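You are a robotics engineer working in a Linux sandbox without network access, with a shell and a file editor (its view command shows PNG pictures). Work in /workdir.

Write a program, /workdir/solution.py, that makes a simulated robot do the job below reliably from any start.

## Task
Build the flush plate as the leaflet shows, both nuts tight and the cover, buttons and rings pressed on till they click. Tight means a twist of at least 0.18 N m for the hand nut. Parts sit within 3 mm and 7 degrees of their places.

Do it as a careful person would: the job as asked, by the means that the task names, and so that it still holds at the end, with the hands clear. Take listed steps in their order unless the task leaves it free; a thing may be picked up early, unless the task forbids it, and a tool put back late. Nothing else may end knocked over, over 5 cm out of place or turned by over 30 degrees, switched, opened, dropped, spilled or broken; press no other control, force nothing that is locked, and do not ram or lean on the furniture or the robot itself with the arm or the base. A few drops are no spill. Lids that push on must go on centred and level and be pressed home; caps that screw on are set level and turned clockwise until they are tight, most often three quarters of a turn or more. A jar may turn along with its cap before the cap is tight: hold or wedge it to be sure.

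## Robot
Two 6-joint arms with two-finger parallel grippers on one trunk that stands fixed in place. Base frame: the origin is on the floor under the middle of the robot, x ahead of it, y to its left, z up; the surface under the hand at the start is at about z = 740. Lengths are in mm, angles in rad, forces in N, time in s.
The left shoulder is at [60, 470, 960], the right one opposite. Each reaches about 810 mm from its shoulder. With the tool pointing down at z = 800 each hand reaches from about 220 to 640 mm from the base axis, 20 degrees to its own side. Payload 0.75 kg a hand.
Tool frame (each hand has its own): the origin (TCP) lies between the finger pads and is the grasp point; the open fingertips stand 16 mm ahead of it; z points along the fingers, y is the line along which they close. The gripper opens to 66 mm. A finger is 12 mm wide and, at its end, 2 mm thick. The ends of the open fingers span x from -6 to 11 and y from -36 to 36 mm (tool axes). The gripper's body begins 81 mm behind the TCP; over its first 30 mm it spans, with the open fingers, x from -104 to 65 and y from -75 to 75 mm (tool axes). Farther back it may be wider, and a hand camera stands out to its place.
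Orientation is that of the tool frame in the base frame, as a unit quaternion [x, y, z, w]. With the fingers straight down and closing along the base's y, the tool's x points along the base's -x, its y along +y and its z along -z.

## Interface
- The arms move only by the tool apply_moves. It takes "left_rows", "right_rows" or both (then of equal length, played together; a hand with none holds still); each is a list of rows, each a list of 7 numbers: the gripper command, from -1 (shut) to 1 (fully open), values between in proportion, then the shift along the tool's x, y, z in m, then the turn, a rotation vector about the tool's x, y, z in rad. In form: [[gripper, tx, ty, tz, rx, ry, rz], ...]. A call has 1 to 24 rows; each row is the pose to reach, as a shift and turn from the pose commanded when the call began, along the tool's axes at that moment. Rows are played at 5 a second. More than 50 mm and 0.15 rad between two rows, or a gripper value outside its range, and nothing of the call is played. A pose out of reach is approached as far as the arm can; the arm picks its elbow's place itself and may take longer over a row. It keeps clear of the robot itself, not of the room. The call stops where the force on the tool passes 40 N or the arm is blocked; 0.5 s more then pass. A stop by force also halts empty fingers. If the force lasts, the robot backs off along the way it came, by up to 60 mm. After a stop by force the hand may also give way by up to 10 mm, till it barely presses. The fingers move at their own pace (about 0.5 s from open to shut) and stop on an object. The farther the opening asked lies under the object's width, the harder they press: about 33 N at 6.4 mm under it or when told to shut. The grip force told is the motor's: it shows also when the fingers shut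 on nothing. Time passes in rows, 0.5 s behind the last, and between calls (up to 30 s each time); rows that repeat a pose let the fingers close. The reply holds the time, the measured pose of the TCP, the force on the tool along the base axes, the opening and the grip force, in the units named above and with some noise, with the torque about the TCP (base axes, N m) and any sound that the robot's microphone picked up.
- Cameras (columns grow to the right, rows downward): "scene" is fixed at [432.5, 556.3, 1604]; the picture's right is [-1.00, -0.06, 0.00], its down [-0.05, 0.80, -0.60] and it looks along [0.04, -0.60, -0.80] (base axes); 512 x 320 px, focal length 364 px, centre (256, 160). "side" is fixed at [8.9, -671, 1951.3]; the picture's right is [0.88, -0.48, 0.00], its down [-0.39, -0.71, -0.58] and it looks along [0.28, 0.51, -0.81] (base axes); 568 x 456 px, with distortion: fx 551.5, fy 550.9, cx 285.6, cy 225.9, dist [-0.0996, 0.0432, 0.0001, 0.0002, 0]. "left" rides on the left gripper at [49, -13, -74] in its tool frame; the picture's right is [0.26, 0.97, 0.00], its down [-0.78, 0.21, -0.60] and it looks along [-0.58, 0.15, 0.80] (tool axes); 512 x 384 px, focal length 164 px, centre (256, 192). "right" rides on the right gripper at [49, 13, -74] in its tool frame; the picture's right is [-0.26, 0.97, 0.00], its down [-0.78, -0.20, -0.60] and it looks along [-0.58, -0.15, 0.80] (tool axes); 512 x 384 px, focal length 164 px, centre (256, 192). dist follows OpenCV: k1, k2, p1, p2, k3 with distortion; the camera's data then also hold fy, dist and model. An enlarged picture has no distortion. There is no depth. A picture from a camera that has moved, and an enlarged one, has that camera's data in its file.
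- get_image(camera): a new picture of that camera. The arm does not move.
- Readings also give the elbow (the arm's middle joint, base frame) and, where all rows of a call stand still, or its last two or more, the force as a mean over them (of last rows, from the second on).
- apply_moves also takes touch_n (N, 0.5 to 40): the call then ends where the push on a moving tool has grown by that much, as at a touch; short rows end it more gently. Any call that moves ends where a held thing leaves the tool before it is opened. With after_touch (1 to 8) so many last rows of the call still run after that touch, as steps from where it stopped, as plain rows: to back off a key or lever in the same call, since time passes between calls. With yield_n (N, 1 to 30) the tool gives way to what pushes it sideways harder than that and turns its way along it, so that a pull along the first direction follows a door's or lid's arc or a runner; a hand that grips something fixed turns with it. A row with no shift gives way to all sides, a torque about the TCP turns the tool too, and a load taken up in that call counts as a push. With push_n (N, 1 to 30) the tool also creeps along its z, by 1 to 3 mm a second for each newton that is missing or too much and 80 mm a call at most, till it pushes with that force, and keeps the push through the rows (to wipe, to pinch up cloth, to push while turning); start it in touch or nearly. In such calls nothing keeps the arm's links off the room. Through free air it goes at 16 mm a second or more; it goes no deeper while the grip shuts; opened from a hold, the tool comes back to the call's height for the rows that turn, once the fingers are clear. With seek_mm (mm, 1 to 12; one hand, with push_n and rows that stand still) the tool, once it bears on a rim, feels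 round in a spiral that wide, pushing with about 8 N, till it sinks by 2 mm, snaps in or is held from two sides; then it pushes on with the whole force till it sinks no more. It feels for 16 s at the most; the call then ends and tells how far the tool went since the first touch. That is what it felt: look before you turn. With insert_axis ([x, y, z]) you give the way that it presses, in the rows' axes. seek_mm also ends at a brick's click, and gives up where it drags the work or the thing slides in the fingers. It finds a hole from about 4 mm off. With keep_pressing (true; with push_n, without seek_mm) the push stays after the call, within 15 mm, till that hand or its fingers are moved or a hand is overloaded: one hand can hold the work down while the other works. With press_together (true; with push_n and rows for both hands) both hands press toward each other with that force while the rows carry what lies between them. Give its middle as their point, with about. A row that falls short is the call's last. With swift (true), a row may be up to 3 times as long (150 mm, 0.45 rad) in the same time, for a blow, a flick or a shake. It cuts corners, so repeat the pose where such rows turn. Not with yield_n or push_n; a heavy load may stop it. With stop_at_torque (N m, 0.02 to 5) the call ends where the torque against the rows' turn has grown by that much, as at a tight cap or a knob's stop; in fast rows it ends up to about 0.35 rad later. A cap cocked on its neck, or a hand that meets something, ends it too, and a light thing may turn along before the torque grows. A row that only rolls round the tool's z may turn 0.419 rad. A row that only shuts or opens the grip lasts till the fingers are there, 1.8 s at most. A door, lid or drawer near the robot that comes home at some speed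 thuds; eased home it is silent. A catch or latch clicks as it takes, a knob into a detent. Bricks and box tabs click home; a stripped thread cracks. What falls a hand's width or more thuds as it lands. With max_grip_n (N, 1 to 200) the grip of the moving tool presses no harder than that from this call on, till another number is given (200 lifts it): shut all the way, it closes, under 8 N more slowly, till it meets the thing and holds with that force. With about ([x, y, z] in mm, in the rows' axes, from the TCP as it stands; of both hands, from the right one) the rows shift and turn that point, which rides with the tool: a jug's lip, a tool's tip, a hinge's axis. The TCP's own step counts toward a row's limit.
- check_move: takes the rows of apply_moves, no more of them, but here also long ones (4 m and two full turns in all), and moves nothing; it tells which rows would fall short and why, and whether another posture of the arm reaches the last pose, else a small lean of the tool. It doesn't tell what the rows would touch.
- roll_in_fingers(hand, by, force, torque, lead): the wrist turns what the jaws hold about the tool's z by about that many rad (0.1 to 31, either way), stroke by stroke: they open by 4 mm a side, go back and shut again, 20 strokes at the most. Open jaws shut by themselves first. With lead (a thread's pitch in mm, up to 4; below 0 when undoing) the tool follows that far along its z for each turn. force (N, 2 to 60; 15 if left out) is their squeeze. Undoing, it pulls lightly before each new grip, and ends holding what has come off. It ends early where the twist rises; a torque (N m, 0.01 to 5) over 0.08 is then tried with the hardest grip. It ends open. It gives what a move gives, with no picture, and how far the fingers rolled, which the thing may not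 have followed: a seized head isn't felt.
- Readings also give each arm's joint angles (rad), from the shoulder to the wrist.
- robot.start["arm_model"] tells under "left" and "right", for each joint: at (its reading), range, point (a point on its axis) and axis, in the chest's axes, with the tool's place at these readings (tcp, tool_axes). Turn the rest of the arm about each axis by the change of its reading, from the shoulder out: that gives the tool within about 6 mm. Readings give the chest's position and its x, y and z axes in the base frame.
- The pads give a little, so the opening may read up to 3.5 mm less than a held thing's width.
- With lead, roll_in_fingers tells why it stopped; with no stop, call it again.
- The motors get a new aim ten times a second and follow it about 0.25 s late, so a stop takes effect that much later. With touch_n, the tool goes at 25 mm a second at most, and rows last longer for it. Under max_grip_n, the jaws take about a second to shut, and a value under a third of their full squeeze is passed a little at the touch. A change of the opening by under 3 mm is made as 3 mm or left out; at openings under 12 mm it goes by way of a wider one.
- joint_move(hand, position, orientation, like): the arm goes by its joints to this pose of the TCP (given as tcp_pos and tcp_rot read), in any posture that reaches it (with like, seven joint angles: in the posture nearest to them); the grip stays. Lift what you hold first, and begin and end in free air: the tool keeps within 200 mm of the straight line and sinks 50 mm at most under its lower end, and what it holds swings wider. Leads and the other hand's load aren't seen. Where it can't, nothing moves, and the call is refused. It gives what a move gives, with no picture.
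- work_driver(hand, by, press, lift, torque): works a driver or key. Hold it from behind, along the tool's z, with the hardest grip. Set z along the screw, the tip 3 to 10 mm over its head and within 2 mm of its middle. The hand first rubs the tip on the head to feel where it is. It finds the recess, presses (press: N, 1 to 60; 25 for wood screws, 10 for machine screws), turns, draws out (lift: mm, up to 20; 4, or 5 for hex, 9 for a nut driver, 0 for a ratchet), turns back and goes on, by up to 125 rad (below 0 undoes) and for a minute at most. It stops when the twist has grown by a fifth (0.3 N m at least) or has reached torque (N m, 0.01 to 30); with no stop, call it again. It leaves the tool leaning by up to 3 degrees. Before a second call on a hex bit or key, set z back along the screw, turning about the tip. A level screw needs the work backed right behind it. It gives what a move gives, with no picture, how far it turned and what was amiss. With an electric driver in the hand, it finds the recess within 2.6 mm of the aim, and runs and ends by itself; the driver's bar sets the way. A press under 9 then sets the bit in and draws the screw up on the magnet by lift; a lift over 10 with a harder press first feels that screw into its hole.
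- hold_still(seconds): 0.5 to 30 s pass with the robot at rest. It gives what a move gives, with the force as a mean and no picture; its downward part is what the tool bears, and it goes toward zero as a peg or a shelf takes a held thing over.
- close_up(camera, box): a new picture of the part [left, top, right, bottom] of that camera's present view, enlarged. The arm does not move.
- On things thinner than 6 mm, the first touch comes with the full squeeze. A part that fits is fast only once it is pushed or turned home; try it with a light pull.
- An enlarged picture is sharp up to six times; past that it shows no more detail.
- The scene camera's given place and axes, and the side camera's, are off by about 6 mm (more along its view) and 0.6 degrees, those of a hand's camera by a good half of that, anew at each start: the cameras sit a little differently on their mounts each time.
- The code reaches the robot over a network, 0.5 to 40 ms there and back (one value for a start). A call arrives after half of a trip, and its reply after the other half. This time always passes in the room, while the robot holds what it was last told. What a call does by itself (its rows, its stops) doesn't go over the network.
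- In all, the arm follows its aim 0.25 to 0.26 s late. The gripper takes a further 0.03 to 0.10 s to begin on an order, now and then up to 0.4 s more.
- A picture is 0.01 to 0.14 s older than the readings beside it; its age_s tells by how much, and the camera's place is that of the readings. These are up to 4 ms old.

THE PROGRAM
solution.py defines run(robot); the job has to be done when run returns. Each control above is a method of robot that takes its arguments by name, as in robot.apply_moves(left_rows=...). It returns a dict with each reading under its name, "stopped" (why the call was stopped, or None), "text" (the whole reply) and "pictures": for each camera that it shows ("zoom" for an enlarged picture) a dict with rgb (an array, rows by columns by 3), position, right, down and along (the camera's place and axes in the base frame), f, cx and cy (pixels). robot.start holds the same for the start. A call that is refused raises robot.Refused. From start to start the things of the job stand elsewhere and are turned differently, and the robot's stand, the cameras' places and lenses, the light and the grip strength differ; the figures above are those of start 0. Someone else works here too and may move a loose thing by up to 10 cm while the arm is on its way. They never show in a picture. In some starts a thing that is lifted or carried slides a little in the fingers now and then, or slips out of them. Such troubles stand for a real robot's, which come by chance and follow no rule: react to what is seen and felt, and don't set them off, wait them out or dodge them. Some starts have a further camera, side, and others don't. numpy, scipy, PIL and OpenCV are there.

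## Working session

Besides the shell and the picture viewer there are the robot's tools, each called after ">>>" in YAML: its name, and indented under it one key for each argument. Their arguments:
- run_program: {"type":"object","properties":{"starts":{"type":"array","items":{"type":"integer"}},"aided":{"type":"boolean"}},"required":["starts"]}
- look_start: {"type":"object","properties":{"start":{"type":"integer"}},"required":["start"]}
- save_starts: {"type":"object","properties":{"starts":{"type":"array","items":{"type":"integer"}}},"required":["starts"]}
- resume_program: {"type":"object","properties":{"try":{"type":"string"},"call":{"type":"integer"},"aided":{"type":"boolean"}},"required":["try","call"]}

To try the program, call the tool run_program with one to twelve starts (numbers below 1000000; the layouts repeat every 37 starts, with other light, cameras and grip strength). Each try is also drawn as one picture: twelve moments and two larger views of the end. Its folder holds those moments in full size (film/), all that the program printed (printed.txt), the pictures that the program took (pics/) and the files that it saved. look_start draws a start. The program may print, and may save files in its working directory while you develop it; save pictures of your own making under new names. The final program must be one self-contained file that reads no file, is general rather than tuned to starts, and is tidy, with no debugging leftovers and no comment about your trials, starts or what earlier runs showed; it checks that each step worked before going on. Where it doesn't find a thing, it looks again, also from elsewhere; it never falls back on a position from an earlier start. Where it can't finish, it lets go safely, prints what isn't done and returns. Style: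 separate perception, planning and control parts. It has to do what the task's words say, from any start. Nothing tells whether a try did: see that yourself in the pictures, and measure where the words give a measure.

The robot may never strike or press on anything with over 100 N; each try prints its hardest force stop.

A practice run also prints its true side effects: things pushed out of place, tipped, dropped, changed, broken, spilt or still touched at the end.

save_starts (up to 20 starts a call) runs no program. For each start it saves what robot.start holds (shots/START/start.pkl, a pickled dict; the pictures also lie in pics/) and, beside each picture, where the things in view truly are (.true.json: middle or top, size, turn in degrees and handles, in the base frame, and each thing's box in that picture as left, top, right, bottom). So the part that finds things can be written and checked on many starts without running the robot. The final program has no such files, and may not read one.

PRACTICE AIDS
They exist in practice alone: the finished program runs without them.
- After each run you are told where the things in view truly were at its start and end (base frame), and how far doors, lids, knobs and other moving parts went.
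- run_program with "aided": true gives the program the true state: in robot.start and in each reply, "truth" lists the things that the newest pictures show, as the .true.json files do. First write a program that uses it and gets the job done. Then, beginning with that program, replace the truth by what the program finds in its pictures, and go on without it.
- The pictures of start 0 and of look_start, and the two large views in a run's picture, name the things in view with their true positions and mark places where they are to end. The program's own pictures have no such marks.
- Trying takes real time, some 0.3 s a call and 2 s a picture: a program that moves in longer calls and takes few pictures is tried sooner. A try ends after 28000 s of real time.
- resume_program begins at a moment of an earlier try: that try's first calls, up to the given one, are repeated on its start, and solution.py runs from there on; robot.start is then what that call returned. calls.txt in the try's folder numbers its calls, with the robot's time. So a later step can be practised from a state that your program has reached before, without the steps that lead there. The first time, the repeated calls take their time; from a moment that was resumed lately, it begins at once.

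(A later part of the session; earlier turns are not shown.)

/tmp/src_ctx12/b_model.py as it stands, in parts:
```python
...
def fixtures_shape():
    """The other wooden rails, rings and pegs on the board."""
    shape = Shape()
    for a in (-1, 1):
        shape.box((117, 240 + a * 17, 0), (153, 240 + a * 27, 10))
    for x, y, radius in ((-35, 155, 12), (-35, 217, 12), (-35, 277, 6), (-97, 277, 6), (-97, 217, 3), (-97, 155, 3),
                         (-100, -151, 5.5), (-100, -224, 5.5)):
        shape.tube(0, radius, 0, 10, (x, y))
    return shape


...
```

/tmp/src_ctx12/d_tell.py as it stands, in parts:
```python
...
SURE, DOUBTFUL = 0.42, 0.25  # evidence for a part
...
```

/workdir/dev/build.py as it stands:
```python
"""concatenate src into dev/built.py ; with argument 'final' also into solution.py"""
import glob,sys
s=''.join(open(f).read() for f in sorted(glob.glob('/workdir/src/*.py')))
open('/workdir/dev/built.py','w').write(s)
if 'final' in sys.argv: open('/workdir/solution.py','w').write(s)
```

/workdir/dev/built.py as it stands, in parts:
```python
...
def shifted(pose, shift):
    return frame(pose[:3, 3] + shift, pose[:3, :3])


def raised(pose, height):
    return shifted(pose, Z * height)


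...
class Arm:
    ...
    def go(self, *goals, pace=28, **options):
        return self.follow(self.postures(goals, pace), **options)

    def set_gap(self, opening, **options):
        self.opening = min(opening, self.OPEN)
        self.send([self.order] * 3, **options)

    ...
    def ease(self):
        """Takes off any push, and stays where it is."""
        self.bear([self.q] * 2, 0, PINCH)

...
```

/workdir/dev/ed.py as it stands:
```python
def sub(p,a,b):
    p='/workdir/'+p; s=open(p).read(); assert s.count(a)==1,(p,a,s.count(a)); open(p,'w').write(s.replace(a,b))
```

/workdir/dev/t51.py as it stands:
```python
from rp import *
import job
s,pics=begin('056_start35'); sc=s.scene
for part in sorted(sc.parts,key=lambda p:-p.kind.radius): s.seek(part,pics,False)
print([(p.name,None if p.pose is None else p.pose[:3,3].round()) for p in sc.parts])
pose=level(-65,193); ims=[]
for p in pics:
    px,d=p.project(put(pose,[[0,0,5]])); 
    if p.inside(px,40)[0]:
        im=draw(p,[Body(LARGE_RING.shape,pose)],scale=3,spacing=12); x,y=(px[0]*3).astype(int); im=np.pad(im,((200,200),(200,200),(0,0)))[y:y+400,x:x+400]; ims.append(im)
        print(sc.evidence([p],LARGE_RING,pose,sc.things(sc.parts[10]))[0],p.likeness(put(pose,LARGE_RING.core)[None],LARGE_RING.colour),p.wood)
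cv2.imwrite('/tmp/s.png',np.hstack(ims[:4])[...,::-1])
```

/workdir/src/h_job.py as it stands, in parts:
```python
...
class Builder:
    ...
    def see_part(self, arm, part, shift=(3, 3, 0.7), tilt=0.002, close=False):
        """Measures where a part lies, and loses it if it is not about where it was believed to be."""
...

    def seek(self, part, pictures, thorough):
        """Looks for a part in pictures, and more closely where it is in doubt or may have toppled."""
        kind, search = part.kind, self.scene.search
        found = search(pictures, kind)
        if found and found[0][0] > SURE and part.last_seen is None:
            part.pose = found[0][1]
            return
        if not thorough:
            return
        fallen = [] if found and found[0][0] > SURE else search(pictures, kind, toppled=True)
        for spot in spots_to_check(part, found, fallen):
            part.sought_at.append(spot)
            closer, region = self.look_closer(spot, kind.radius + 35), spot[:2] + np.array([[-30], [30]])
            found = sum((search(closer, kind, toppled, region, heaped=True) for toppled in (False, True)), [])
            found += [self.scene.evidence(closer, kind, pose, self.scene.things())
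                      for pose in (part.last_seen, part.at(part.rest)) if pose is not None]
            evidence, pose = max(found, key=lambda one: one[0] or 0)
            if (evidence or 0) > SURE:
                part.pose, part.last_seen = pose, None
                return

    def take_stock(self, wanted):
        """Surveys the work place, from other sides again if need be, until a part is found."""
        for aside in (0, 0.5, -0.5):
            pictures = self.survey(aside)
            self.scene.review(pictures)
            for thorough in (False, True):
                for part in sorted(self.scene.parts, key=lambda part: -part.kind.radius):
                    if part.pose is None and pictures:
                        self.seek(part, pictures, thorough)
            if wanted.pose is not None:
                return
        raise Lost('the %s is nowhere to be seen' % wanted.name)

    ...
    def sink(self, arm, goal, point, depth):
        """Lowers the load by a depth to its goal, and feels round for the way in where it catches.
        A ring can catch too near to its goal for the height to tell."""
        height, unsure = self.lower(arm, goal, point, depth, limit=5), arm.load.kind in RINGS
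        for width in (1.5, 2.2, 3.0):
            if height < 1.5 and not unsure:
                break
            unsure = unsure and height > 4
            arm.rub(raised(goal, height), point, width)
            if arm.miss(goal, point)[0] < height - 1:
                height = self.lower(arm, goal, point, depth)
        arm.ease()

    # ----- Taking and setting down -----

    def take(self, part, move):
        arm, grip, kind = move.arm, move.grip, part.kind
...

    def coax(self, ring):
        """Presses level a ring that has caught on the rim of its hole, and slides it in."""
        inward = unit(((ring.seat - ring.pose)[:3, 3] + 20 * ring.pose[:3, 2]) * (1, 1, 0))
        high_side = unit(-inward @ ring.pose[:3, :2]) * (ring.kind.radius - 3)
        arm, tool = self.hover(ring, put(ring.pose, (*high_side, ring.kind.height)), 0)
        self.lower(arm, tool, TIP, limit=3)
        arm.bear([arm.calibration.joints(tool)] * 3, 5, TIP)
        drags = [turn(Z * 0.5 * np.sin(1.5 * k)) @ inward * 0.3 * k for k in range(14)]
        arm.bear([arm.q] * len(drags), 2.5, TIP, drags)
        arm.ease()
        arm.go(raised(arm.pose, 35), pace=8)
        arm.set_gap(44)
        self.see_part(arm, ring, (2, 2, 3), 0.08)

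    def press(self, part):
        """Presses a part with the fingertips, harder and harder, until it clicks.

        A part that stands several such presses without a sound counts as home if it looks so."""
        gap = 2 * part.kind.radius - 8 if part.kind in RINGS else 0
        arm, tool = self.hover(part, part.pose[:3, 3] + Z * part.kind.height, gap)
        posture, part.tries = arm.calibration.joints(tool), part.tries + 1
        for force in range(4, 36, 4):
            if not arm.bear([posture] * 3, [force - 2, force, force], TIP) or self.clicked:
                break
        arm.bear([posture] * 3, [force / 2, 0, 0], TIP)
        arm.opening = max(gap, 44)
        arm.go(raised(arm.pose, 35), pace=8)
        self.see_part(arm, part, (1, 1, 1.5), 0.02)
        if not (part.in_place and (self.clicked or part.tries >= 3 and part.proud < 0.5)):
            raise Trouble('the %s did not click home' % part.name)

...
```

View /tmp/s.png

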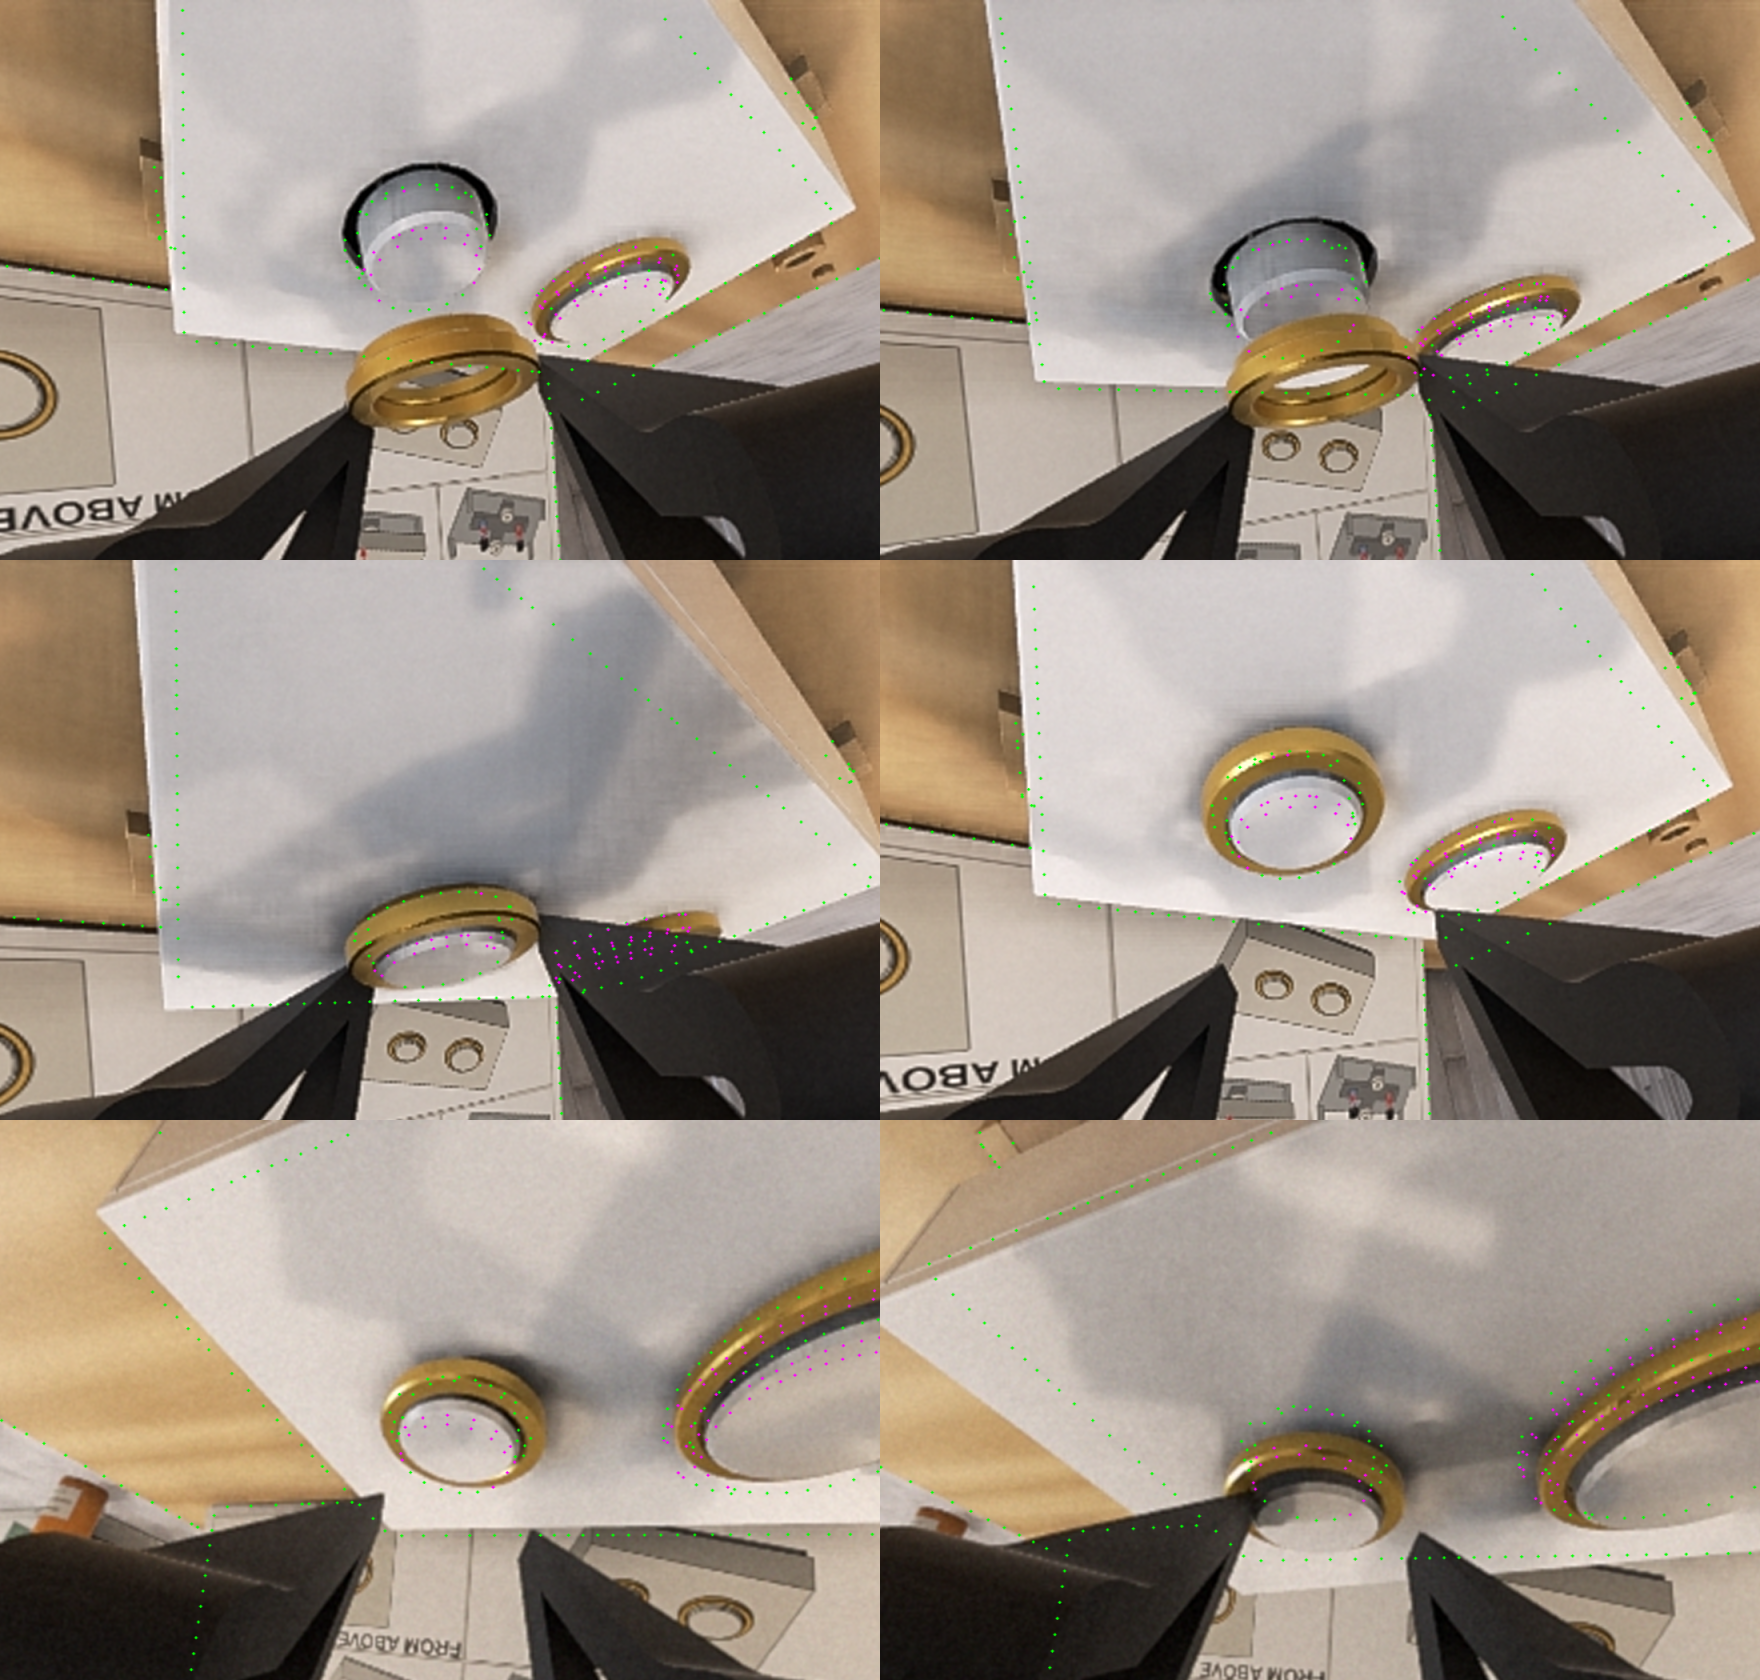

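```bash
cd /workdir; cat src/d_tell.py; cat dev/ed.py; cat dev/job.py
```

```text
SEARCHED = np.array([[-175.0, -460.0], [215.0, 440.0]])
SURE, DOUBTFUL = 0.42, 0.25  # evidence for a part


def tilt_trust(kind):
    """How far a part's outline is to be believed about its tilt: a spring's coils slant by themselves."""
    return 0.05 if kind is SPRING else 1.0


def spots_to_check(part, *finds):
    """Where to look more closely for a part: where it was last, then the best of each list of
    finds in turn, first those that have not been looked at yet."""
    def apart(spot, others):
        return all(norm(spot - other) > 25 for other in others)

    ranked = [(rank, put(pose, part.kind.middle)) for found in finds
              for rank, (evidence, pose) in enumerate(found) if evidence > 0.6 * DOUBTFUL]
    spots = [] if part.last_seen is None else [np.r_[part.last_seen[:2, 3], 20]]
    for _, spot in sorted(ranked, key=lambda one: (not apart(one[1], part.sought_at), one[0])):
        if apart(spot, spots):
            spots.append(spot)
    return spots[:4]


class Scene:
    """What is believed about the work place, and how the hands' pictures keep it up to date."""

    def __init__(self):
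        self.plate, self.board, self.leaflet = Body(plate_shape()), Body(board_shape()), Body(leaflet_shape())
        self.furniture = [Body(fixtures_shape()), Body(room_shape())]
        self.parts = parts_list()

    @property
    def fixed(self):
        return [self.plate, self.board, self.leaflet]

    @property
    def lying(self):
        """The parts that are known to lie somewhere, built in or loose."""
        return [part for part in self.parts if part.pose is not None]

    def things(self, but=None):
        return self.fixed + [part for part in self.lying if part is not but]

    def obstacles(self, but=None):
        return self.things(but) + self.furniture

    @staticmethod
    def hand(arm):
        """The fingers of a hand and what they hold."""
        bodies = [Body(fingers_shape(arm.gap), arm.pose)]
        return bodies + [Body(arm.load.shape, arm.pose @ arm.hold)] if arm.load else bodies

    def locate(self, arm, pictures, close=False):
        """Finds the camera in the work frame; from close by, by the assembly alone."""
        if not close and len(arm.calibration.sights) < 3:
            self.locate(arm, pictures, close=True)
        marks = [self.plate] + [part for part in self.lying if part.seated and part.kind is not SPRING]
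        marks += [] if close else [self.board, self.leaflet]
        others, camera = [body for body in self.things() if body not in marks], pictures[-1].pose
        cov = arm.calibration.camera_cov(arm.q) * 1.5 + spread(0.5, 0.001)
        vague = np.trace(cov[:3, :3]) > 10 ** 2
        match, jumped = None, False
        for attempt in range(8 if vague else 3):
            wider = attempt > (3 if vague else 0)
            doubt = cov + wider * Calibration.JUMP
            trial = Match(pictures, marks, doubt, camera[:3, 3], self.hand(arm), others, attempt)
            if match is None or trial.share > match.share + 0.06 * wider:
                match, jumped = trial, wider
            if match.share > 0.55 and attempt >= 2 * vague:
                break
        if match.share > (0.5 if vague or jumped else 0.3):
            arm.calibration.learn(arm.q, inv(match.moved(np.eye(4))) @ camera, match.information, jumped)
        for picture in pictures:
            picture.pose = arm.calibration.camera(arm.q)

    def locate_by_load(self, arm, pictures):
        """Finds a hand by its load, in the other hand's pictures."""
        (fingers, load), camera = self.hand(arm), arm.calibration.camera(arm.q)
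        screens = self.things() + [fingers, Body(hand_shape(), arm.pose)]
        match = Match(pictures, [load], spread(3, 0.015), camera[:3, 3], screens)
        if match.share > 0.4:
            arm.calibration.learn(arm.q, match.moved(camera), match.information)

    def match_part(self, pictures, part, shift, tilt):
        """Matches a part that lies as believed, give or take these shifts and tilts."""
        tilt *= tilt_trust(part.kind)
        cov = spread(shift, (tilt, tilt, 0.05 if tilt_of(part.pose) > 0.05 else 0 if part.kind.round else 0.03))
        return Match(pictures, [part], cov, put(part.pose, part.kind.middle), self.things(part))

    def match_load(self, arm, pictures, slide):
        """Matches what a hand holds. It can slide along the pads and pivot between them, and may
        have done so by much more than expected."""
        fingers, load = self.hand(arm)
        axes, best = np.kron(np.eye(2), fingers.pose[:3, :3]), None
        for picture in pictures:
            picture.screens = [fingers]
        for attempt, width in enumerate((slide, 3, 3, 7, 7)):
            cov = axes @ spread((width, 0.4, width), (0.012, 0.03 * width * tilt_trust(arm.load.kind), 0.012)) @ axes.T
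            match = Match(pictures, [load], cov, put(fingers.pose, PINCH), self.things(), seed=attempt)
            if best is None or match.share > best.share + 0.04:
                best = match
            if best.share > 0.65:
                break
        return best

    def prepare(self, arm, picture):
        """Readies a picture for searching: notes where the hand was, and the board's colour."""
        picture.screens = self.hand(arm)
        points = grid(BOARD[0], (100, BOARD[1, 1]), 8).reshape(-1, 2) @ np.eye(2, 3)
        points = points[picture.shows(points, self.things(self.board))]
        if len(points) > 40:
            colours = picture.colours(points[None])[0]
            warmth = colours[:, 0] - colours[:, 2]
            arm.wood = np.median(colours[warmth >= np.median(warmth)], axis=0)
        picture.wood = arm.wood
        return picture

    def evidence(self, pictures, kind, pose, bodies):
        """How surely pictures show a part near a pose (0 to 1, or None if none shows that place),
        and its best pose."""
        middle = put(pose, kind.middle)
        near = sorted((p for p in pictures if p.shows(put(pose, kind.core), bodies).mean() > 0.5),
                      key=lambda p: norm(p.pose[:3, 3] - middle) / p.focal)[:3]
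        if not near:
            return None, pose
        if kind.round:
            covs = [spread(2, 0.2) if tilt_of(pose) > 0.05 else spread((2, 2, 1), (0.01, 0.01, 0))]
        else:
            covs = [spread(5, (tilt, tilt, 0.1)) for tilt in (0.03, 0.15, 0.25)]
        match = None
        for cov in covs:
            trial = Match(near, [Body(kind.shape, pose)], cov, middle, bodies)
            match = trial if match is None or trial.share > match.share + 0.08 else match
            if match.share > 0.6:
                break
        core = put(match.moved(pose), kind.core)
        colours = [p.likeness(core[None, shown], kind.colour) for p in near if (shown := p.shows(core, bodies)).any()]
        return match.share * min(1, 0.2 + 1.6 * np.mean(colours or [0])), match.moved(pose)

    def restfulness(self, kind, pose):
        """How far it is to be believed (0 to 1) that a part rests in a pose, neither afloat nor sunk in."""
        if (clearance(put(pose, kind.core), self.things()) < -1).mean() > 0.3:
            return 0.0
        gap = clearance(put(pose, kind.shape.edges[:, :3]), self.obstacles()).min()
        return 1 - 0.3 * np.clip(abs(gap) - (1.5 if kind.round else 4), 0, 1.5)

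    def review(self, pictures, reach=np.inf):
        """Forgets the places of those loose parts that pictures from near by do not show there."""
        for part in self.lying:
            near = [p for p in pictures if norm(p.pose[:3, 3] - part.pose[:3, 3]) < reach
                    and p.shows(put(part.pose, part.kind.core), self.things(part)).all()]
            if near and not part.seated and self.evidence(near, part.kind, part.pose, self.things(part))[0] < DOUBTFUL:
                part.lose()

    def resting_places(self, kind, region, spacing, heaped):
        """Points of a region on which a part may lie: on the wide flat tops, or also on other things."""
        cells = grid(*region, spacing).reshape(-1, 2)
        fitted = [part for part in self.lying if part.seated]
        cells = cells[relief(cells, self.furniture[1:] + [self.leaflet]) < 0]
        tops = relief(cells, [self.plate, self.board, *self.furniture, *fitted])
        floors = np.where(((cells > BOARD[0] - 2) & (cells < BOARD[1] + 2)).all(1), 0, COUNTER)
        floors = np.where((np.abs(cells) < PLATE_HALF).all(1), PLATE_TOP, floors)
        for cover in (part for part in self.lying if part.kind is COVER):
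            on_it = (np.abs(put(inv(cover.pose), cells @ np.eye(2, 3))[:, :2]) < COVER_HALF).all(1)
            floors = np.where(on_it, cover.pose[2, 3] + COVER.height, floors)
        places = [np.c_[cells, floors + (8 if kind is BRACE else 0)]]
        if heaped:
            high = np.flatnonzero(tops > floors + 3)
            near = cKDTree(cells[high]).query(cells)[0] < kind.radius if len(high) else []
            places += [np.c_[cells, floors + height][near] for height in (-8, 6, 12, 18, 24, 30)]
        places = np.vstack(places)
        for part in (part for part in self.lying if not part.seated):
            local = put(inv(part.pose), places + kind.middle)
            away = norm(local[:, :2], axis=1) - part.kind.radius if part.kind.round else part.shape.distance(local)
            places = places[away >= 0]
        return places

    def search(self, pictures, kind, toppled=False, region=SEARCHED, heaped=False):
        """The likeliest poses of a part, other than those of the known ones, each after its evidence."""
        bodies, spacing = self.things(), 2.5 if kind.round else 6.0
        places = self.resting_places(kind, region, spacing, heaped)
        middles = places + kind.middle
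        shown = np.array([p.shows(middles, bodies) * (p.focal / norm(middles - p.pose[:3, 3], axis=1)).clip(0, 1.5) ** 2
                          for p in pictures])
        attitudes = kind.attitudes(toppled)
        scores = np.array([scan_for(kind, attitude, places, spacing, pictures, shown) for attitude in attitudes])
        found, least = [], 0.5 * scores.max(initial=0)
        while len(found) < (8 if toppled else 4) and scores.max(initial=0) > least:
            k, n = np.unravel_index(scores.argmax(), scores.shape)
            evidence, pose = self.evidence(pictures, kind, shifted(attitudes[k], places[n]), bodies)
            found.append(((evidence or 0) * self.restfulness(kind, pose), pose))
            alike = [np.trace(other[:3, :3].T @ attitudes[k][:3, :3]) > 2.6 for other in attitudes]
            scores[np.ix_(alike, norm(places - places[n], axis=1) < 0.5 * kind.radius + 6)] = 0
        return sorted(found, key=lambda one: -one[0])
def sub(p,a,b):
    p='/workdir/'+p; s=open(p).read(); assert s.count(a)==1,(p,a,s.count(a)); open(p,'w').write(s.replace(a,b))
"""dev wrappers: prints, pictures, truth"""
from harness import *
import functools,traceback
B=Builder
NOW={'show':True}
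def say(s,*a): print('[%d]'%s.robot.n,*a)
def tell(s,p,at=None):
    if not hasattr(s.robot,'last_truth') or getattr(s,'o',None) is None: return
    c=[t for t in s.robot.last_truth if t['name']==TRUTH.get(p.name,p.name)]; at=p.seat[:3,3] if at is None else at
    if c:
        t=min(c,key=lambda t:norm(t['centre']-s.o-at)); print('     truth',p.name,t['centre']-s.o,'yaw',t['yaw'],'tilt',t['tilt'],np.array(t['foot_top_z'])-749)
def show(s,a,pic,tag,extra=()):
    if not NOW['show']: return
    im=draw(pic,s.scene.things()+s.scene.hand(a)+list(extra),scale=1.5 if pic.size[0]<700 else 1,spacing=6,im=None if pic.size[0]>=700 else None) if 0 else draw(pic,s.scene.things()+s.scene.hand(a)+list(extra),scale=2 if pic.size[0]<700 else 1,spacing=6)
    cv2.imwrite('v%04d_%s.jpg'%(s.robot.n,tag),im[...,::-1])
def wrapm(cls,name):
    def deco(f):
        orig=getattr(cls,name)
        setattr(cls,name,lambda s,*a,**k:f(orig,s,*a,**k))
    return deco
@wrapm(Arm,'_read')
def _(o,s,r):
    o(s,r)
    if r.get('stopped'): print('   STOP',r['stopped'],'F',s.force,'T',r[s.side+'_ft_torque'])
    if r.get('heard'): print('   HEARD',repr(r['heard']))
@wrapm(Scene,'locate')
def _(o,s,a,pics,close=False):
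    MS.clear(); o(s,a,pics,close); NOW['pics']=pics; m=max(MS,key=lambda m:m.share)
    if m.share<.5 or norm(m.step[:3])>3 or close: print('      locate',a.side,m.step*MR,'share %.2f n %d'%(m.share,m.count),'tries',len(MS))
    MS.clear()
MS=[]
@wrapm(Match,'__init__')
def _(o,s,*a,**k):
    o(s,*a,**k); MS.append(s); del MS[:-12]; s.count=0
@wrapm(Scene,'match_part')
def _(o,s,pics,p,*r,**k):
    m=o(s,pics,p,*r,**k); NOW['m']=m; return m
@wrapm(Scene,'match_load')
def _(o,s,*r,**k):
    m=o(s,*r,**k); NOW['m']=m; return m
@wrapm(Scene,'locate_by_load')
def _(o,s,a,pics):
    o(s,a,pics); m=MS[-1]; print('      watch',m.step*MR,'share %.2f n %d'%(m.share,m.count),'sd',np.sqrt(np.diag(m.cov_after))*MR)
    if NOW['show']: cv2.imwrite('v%04d_watch.jpg'%a.robot.n,draw(pics[0],s.things()+s.hand(a),scale=2,spacing=6)[...,::-1])
    return m
@wrapm(Scene,'search')
def _(o,s,pics,kind,toppled=False,*r,**k):
    t=time.process_time(); f=o(s,pics,kind,toppled,*r,**k)
    print('    search',[n for n,v in KINDS.items() if v is kind][0],'toppled' if toppled else '','%.1fs'%(time.process_time()-t),' | '.join('%.2f %s t%.0f'%(e,np.round(p[:3,3]).astype(int),np.degrees(tilt_of(p))) for e,p in f[:3])); return f
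@wrapm(Part,'lose')
def _(o,s,*r): print('   LOSE',s.name); o(s,*r)
@wrapm(B,'see_part')
def _(o,s,a,p,*r,**k):
    try: return o(s,a,p,*r,**k)
    finally:
        m=NOW['m']; say(s,'  part',p.name,m.step*MR,'share %.2f n %d'%(m.share,m.count),None if p.pose is None else p.pose[:3,3]); show(s,a,NOW['pics'][1],'part')
        if p.pose is not None: tell(s,p,p.pose[:3,3])
@wrapm(B,'see_load')
def _(o,s,a,*r,**k):
    o(s,a,*r,**k); m=NOW['m']; A=np.kron(np.eye(2),a.pose[:3,:3]); P=a.pose@a.hold
    say(s,'  held',A.T@m.step*MR,'share %.2f n %d'%(m.share,m.count),'at',P[:3,3],'axis',P[:2,2]*1e3,'gap',a.gap); show(s,a,m.pictures[0],'held')
    if a.load.kind is COVER: print('     believed',put(P,Z*18.5)); tell(s,a.load); print('     plate',[np.array(t['centre'])-s.o for t in getattr(s.robot,'last_truth',[]) if t['name']=='back plate'])
@wrapm(B,'line_up')
def _(o,s,a,g,pt,*r,**k):
    n=s.robot.n; o(s,a,g,pt,*r,**k); h,e=a.miss(g,pt); say(s,'    up %d h %.1f'%(s.robot.n-n,h),e*MR)
@wrapm(B,'lower')
def _(o,s,a,g,pt,*r,**k):
    n=s.robot.n; h=o(s,a,g,pt,*r,**k); say(s,'    low %d h %.1f'%(s.robot.n-n,h),a.miss(raised(g,h),pt)[1]*MR,'Fz',a.force[2]); return h
@wrapm(Arm,'rub')
def _(o,s,g,pt,w,*r,**k):
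    x=o(s,g,pt,w,*r,**k); print('        rub',w,'h %.1f'%s.miss(g,pt)[0],'Fz',s.force[2]); return x
@wrapm(B,'take')
def _(o,s,p,m):
    say(s,'TAKE',p.name,m.arm.side,'tilt',round(np.degrees(m.grip.tilt)),'w',m.grip.width,'cost %.1f'%m.cost,'from',p.pose[:3,3],'to',m.place[:3,3]); o(s,p,m)
@wrapm(B,'stroke')
def _(o,s,a,tools,back,tw):
    r=o(s,a,tools,back,tw); c=[c for c in s.robot.calls[-4:] if 'stop_at_torque' in c[1]][-1][2]
    say(s,'    stroke %.2f'%r[0],r[1],'gap',c[a.side+'_finger_gap'],'Tz',c[a.side+'_ft_torque'][2],'Fz',c[a.side+'_force'][2],'back',a.miss(back[0],PINCH)[0].round(1)); return r
@wrapm(B,'tighten')
def _(o,s,n):
    dump(s,'tighten '+n.name); say(s,'TIGHTEN',n.name)
    if NOW.get('skip'): return
    o(s,n)
@wrapm(B,'press')
def _(o,s,p): say(s,'PRESS',p.name); o(s,p)
@wrapm(B,'coax')
def _(o,s,p): say(s,'COAX',p.name,p.pose[:3,3],'axis',p.pose[:2,2]*1e3); o(s,p)
@wrapm(Arm,'fix_aim')
def _(o,s):
    p=s.pose; o(s); print('   fix_aim',s.side,s.aim_known,step_between(p,s.pose)*MR)
@wrapm(B,'survey')
def _(o,s,*a):
    say(s,'SURVEY',*a); pics=o(s,*a)
    if pics and NOW['show']: sheet([draw(p,s.scene.things(),scale=1,spacing=8) for p in pics],'v%04d_survey.jpg'%s.robot.n,cols=3,w=640,h=480)
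    return pics
@wrapm(B,'look_closer')
def _(o,s,*a):
    say(s,'CLOSER',*a); pics=o(s,*a)
    if NOW['show']: sheet([draw(p,s.scene.things(),scale=1,spacing=8) for p in pics],'v%04d_closer.jpg'%s.robot.n,cols=3,w=512,h=384)
    return pics
@wrapm(Scene,'evidence')
def _(o,s,pics,kind,pose,bodies):
    r=o(s,pics,kind,pose,bodies)
    if NOW.get('insp'): print('    evidence',[n for n,v in KINDS.items() if v is kind][0],pose[:3,3],'%.2f'%(r[0] or -1),r[1][:3,3])
    return r
@wrapm(B,'inspect')
def _(o,s,parts):
    if parts[0].kind is BRACE and s.scene.parts[7].seated: return True
    dump(s,'inspect'); say(s,'INSPECT'); NOW['insp']=1; r=o(s,parts); NOW['insp']=0; return r
@wrapm(Arm,'follow')
def _(o,s,postures,*r,**k):
    drops=NOW.get('drops',{})
    if s.load and drops.get(s.load.name) and len(postures)>8 and k.get('rest')==1:
        drops[s.load.name]-=1; rng=NOW['rng']; n=int(len(postures)*rng.uniform(.15,.85)); postures=list(postures)
        o(s,postures[:n]); print('   DROP',s.load.name,(s.pose@s.hold)[:3,3]); s.opening=min(66,s.gap+14); o(s,postures[n:n+2]); s.set_gap(0); s.stopped='dropped'
        return False
    return o(s,postures,*r,**k)
@wrapm(B,'fit')
def _(o,s,p):
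    if p.seated: return
    if NOW.get('until')==p.name: raise KeyboardInterrupt
    dump(s,'fit '+p.name); say(s,'FIT',p.name,'cpu %.0f'%time.process_time(),time.strftime('%H:%M:%S'),'clock',s.robot.calls[-1][2].get('clock'))
    if not NOW.get('goon'): return o(s,p)
    try: o(s,p)
    except Lost as e: print('Not done (going on):',e)
def byname(s): return {p.name:p for p in s.scene.parts}
def go(robot,run=None,ck=None,first=None,**opt):
    NOW.update(opt); NOW['rng']=np.random.default_rng(int(abs(robot.start['left_tcp_pos'][0]*10))+opt.get('seed',0)); out=sys.stdout; sys.stdout=open('o.txt','w',buffering=1)
    if run:
        s=restore(robot,run,ck); s.get_bearings=lambda:None; B.get_bearings=lambda s:None; del s.get_bearings
    else:
        s=B(Log(robot)); s.o=origin(robot.start['truth']) if robot.start.get('truth') else None
    try:
        if first: first(s)
        s.build()
    except KeyboardInterrupt: pass
    except Exception: traceback.print_exc(file=sys.stdout); traceback.print_exc(file=out)
    s.robot.save(); sys.stdout.flush(); sys.stdout=out
    print(''.join(l[:90].strip()+'; ' for l in open('o.txt') if any(k in l for k in ('Not done','is built'))),'calls',s.robot.n,'MB',__import__('resource').getrusage(0).ru_maxrss//1024)
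def from_truth(s,T,parts):
    T=list(T)
    for p in parts:
        c=[t for t in T if t['name']==TRUTH.get(p.name,p.name)]
        if p.pose is not None: c.sort(key=lambda t:norm(t['centre'][:2]-s.o[:2]-p.pose[:2,3]))
        if not c: print('no truth for',p.name); continue
        t=c[0]; T.remove(t)
        p.pose=level(t['centre'][0]-s.o[0],t['centre'][1]-s.o[1],t['foot_top_z'][0]-749,0 if p.kind.round else np.radians(t['yaw']+90))
```

```bash
cd /workdir/dev; python - <<'E'
from ed import sub
sub('src/b_model.py','''((-35, 155, 12), (-35, 217, 12), (-35, 277, 6), (-97, 277, 6), (-97, 217, 3), (-97, 155, 3),
                         (-100, -151, 5.5), (-100, -224, 5.5)):''','''((-32, 155, 12), (-32, 217, 12), (-32, 278, 5), (-95, 278, 5), (-95, 217, 2), (-95, 155, 2),
                         (-100, -151, 5), (-100, -223, 5)):''')
sub('src/d_tell.py','SURE, DOUBTFUL = 0.42, 0.25 ','SURE, LIKELY, DOUBTFUL = 0.42, 0.3, 0.25 ')
sub('src/h_job.py','def seek(self, part, pictures, thorough):','def seek(self, part, pictures, thorough, enough=SURE):')
sub('src/h_job.py','if (evidence or 0) > SURE:','if (evidence or 0) > enough:')
sub('src/h_job.py','''from other sides again if need be, until a part is found."""
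        for aside in (0, 0.5, -0.5):''','''if need be again from other sides and less strictly, until a part is found."""
        for aside, enough in ((0, SURE), (0.5, SURE), (-0.5, LIKELY)):''')
sub('src/h_job.py','self.seek(part, pictures, thorough)','self.seek(part, pictures, thorough, enough if part is wanted else SURE)')
sub('src/h_job.py','''        arm.ease()
        arm.go(raised(arm.pose, 35), pace=8)
        arm.set_gap(44)
        self.see_part(arm, ring, (2, 2, 3), 0.08)
''','''        arm.ease()
        self.withdraw(arm)
        self.see_part(arm, ring, (2, 2, 3), 0.08)
''')
sub('src/h_job.py','''        arm.opening = max(gap, 44)
        arm.go(raised(arm.pose, 35), pace=8)
''','''        self.withdraw(arm)
''')
sub('src/h_job.py','''    def coax(self, ring):''','''    @staticmethod
    def withdraw(arm):
        """Draws the fingers back along their length and opens them only then, since one that has
        slid into a gap would catch there and lift the work."""
        back = shifted(arm.pose, -10 * arm.pose[:3, 2])
        arm.go(back, raised(back, 27), pace=6)
        arm.set_gap(max(arm.opening, 44))

    def coax(self, ring):''')
E
python build.py; PYTHONPATH=$PYTHONPATH:. python t51.py; awk 'length>120' ../src/*.py
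```

```text
      locate left [  7.01   1.69  -1.36  11.85  13.48 -29.74] share 0.78 n 0 tries 3
      locate left [ 0.85  0.08  0.63  3.02 -2.24  1.81] share 0.75 n 0 tries 1
      locate right [  6.37  -1.16  -2.75 -24.47  -9.34  11.34] share 0.77 n 0 tries 3
      locate right [ 0.45  0.87  0.11  1.01 -0.09  0.15] share 0.72 n 0 tries 1
    search COVER  6.8s 0.86 [  24 -234    0] t0 | 0.64 [  24 -234    0] t0
    search BRACE  1.7s 0.86 [136 241  10] t0 | 0.37 [143 242   6] t6
    search LARGE_RING  2.8s 0.65 [-65 193   0] t0 | 0.36 [-136 -307    0] t0
    search SMALL_RING  2.5s 0.60 [-137 -308    0] t0
    search LARGE_BUTTON  2.1s 0.77 [-134   39    1] t0
    search SMALL_BUTTON  2.5s 0.75 [-142 -212    1] t0 | 0.28 [ 15 241   0] t0 | 0.20 [-102  115   -1] t0
    search NUT  2.4s 0.77 [-105  115    0] t0 | 0.75 [ 16 238   1] t0
    search NUT  2.4s 0.75 [ 16 238   1] t0
    search SPRING  2.3s 0.70 [ 53 313   0] t0 | 0.69 [-37 119   0] t0
    search SPRING  2.3s 0.69 [-37 119   0] t0
    search RED_ROD  1.8s 0.83 [ -94 -104    0] t0
    search BLUE_ROD  1.7s 0.81 [-106  284    0] t0
[('cross brace', array([136., 241.,  10.])), ('far hand nut', array([-105.,  115.,    0.])), ('near hand nut', array([ 16., 238.,   1.])), ('red push rod', array([ -94., -104.,   -0.])), ('blue push rod', array([-106.,  284.,   -0.])), ('spring on the red rod', array([ 53., 313.,   0.])), ('spring on the blue rod', array([-37., 119.,   0.])), ('cover plate', array([  24., -234.,    0.])), ('large flush button', array([-134.,   39.,    1.])), ('small flush button', array([-142., -212.,    1.])), ('large trim ring', array([-65., 193.,   0.])), ('small trim ring', array([-137., -308.,   -0.]))]
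0.6495236060151128 [0.84] [5.26 5.1  4.8 ]
0.6361847073506602 [0.44] [5.26 5.1  4.81]
0.6751937588182882 [0.75] [5.25 5.08 4.77]
None [0.06] [5.15 4.93 4.63]
None [0.08] [5.14 4.91 4.61]
```

```bash
cd /workdir; python dev/build.py final; python -m pyflakes solution.py 2>&1 | head; wc -l solution.py; cp solution.py /tmp/solution_057.py
```

```text
python3.13: No module named pyflakes
2129 solution.py
```

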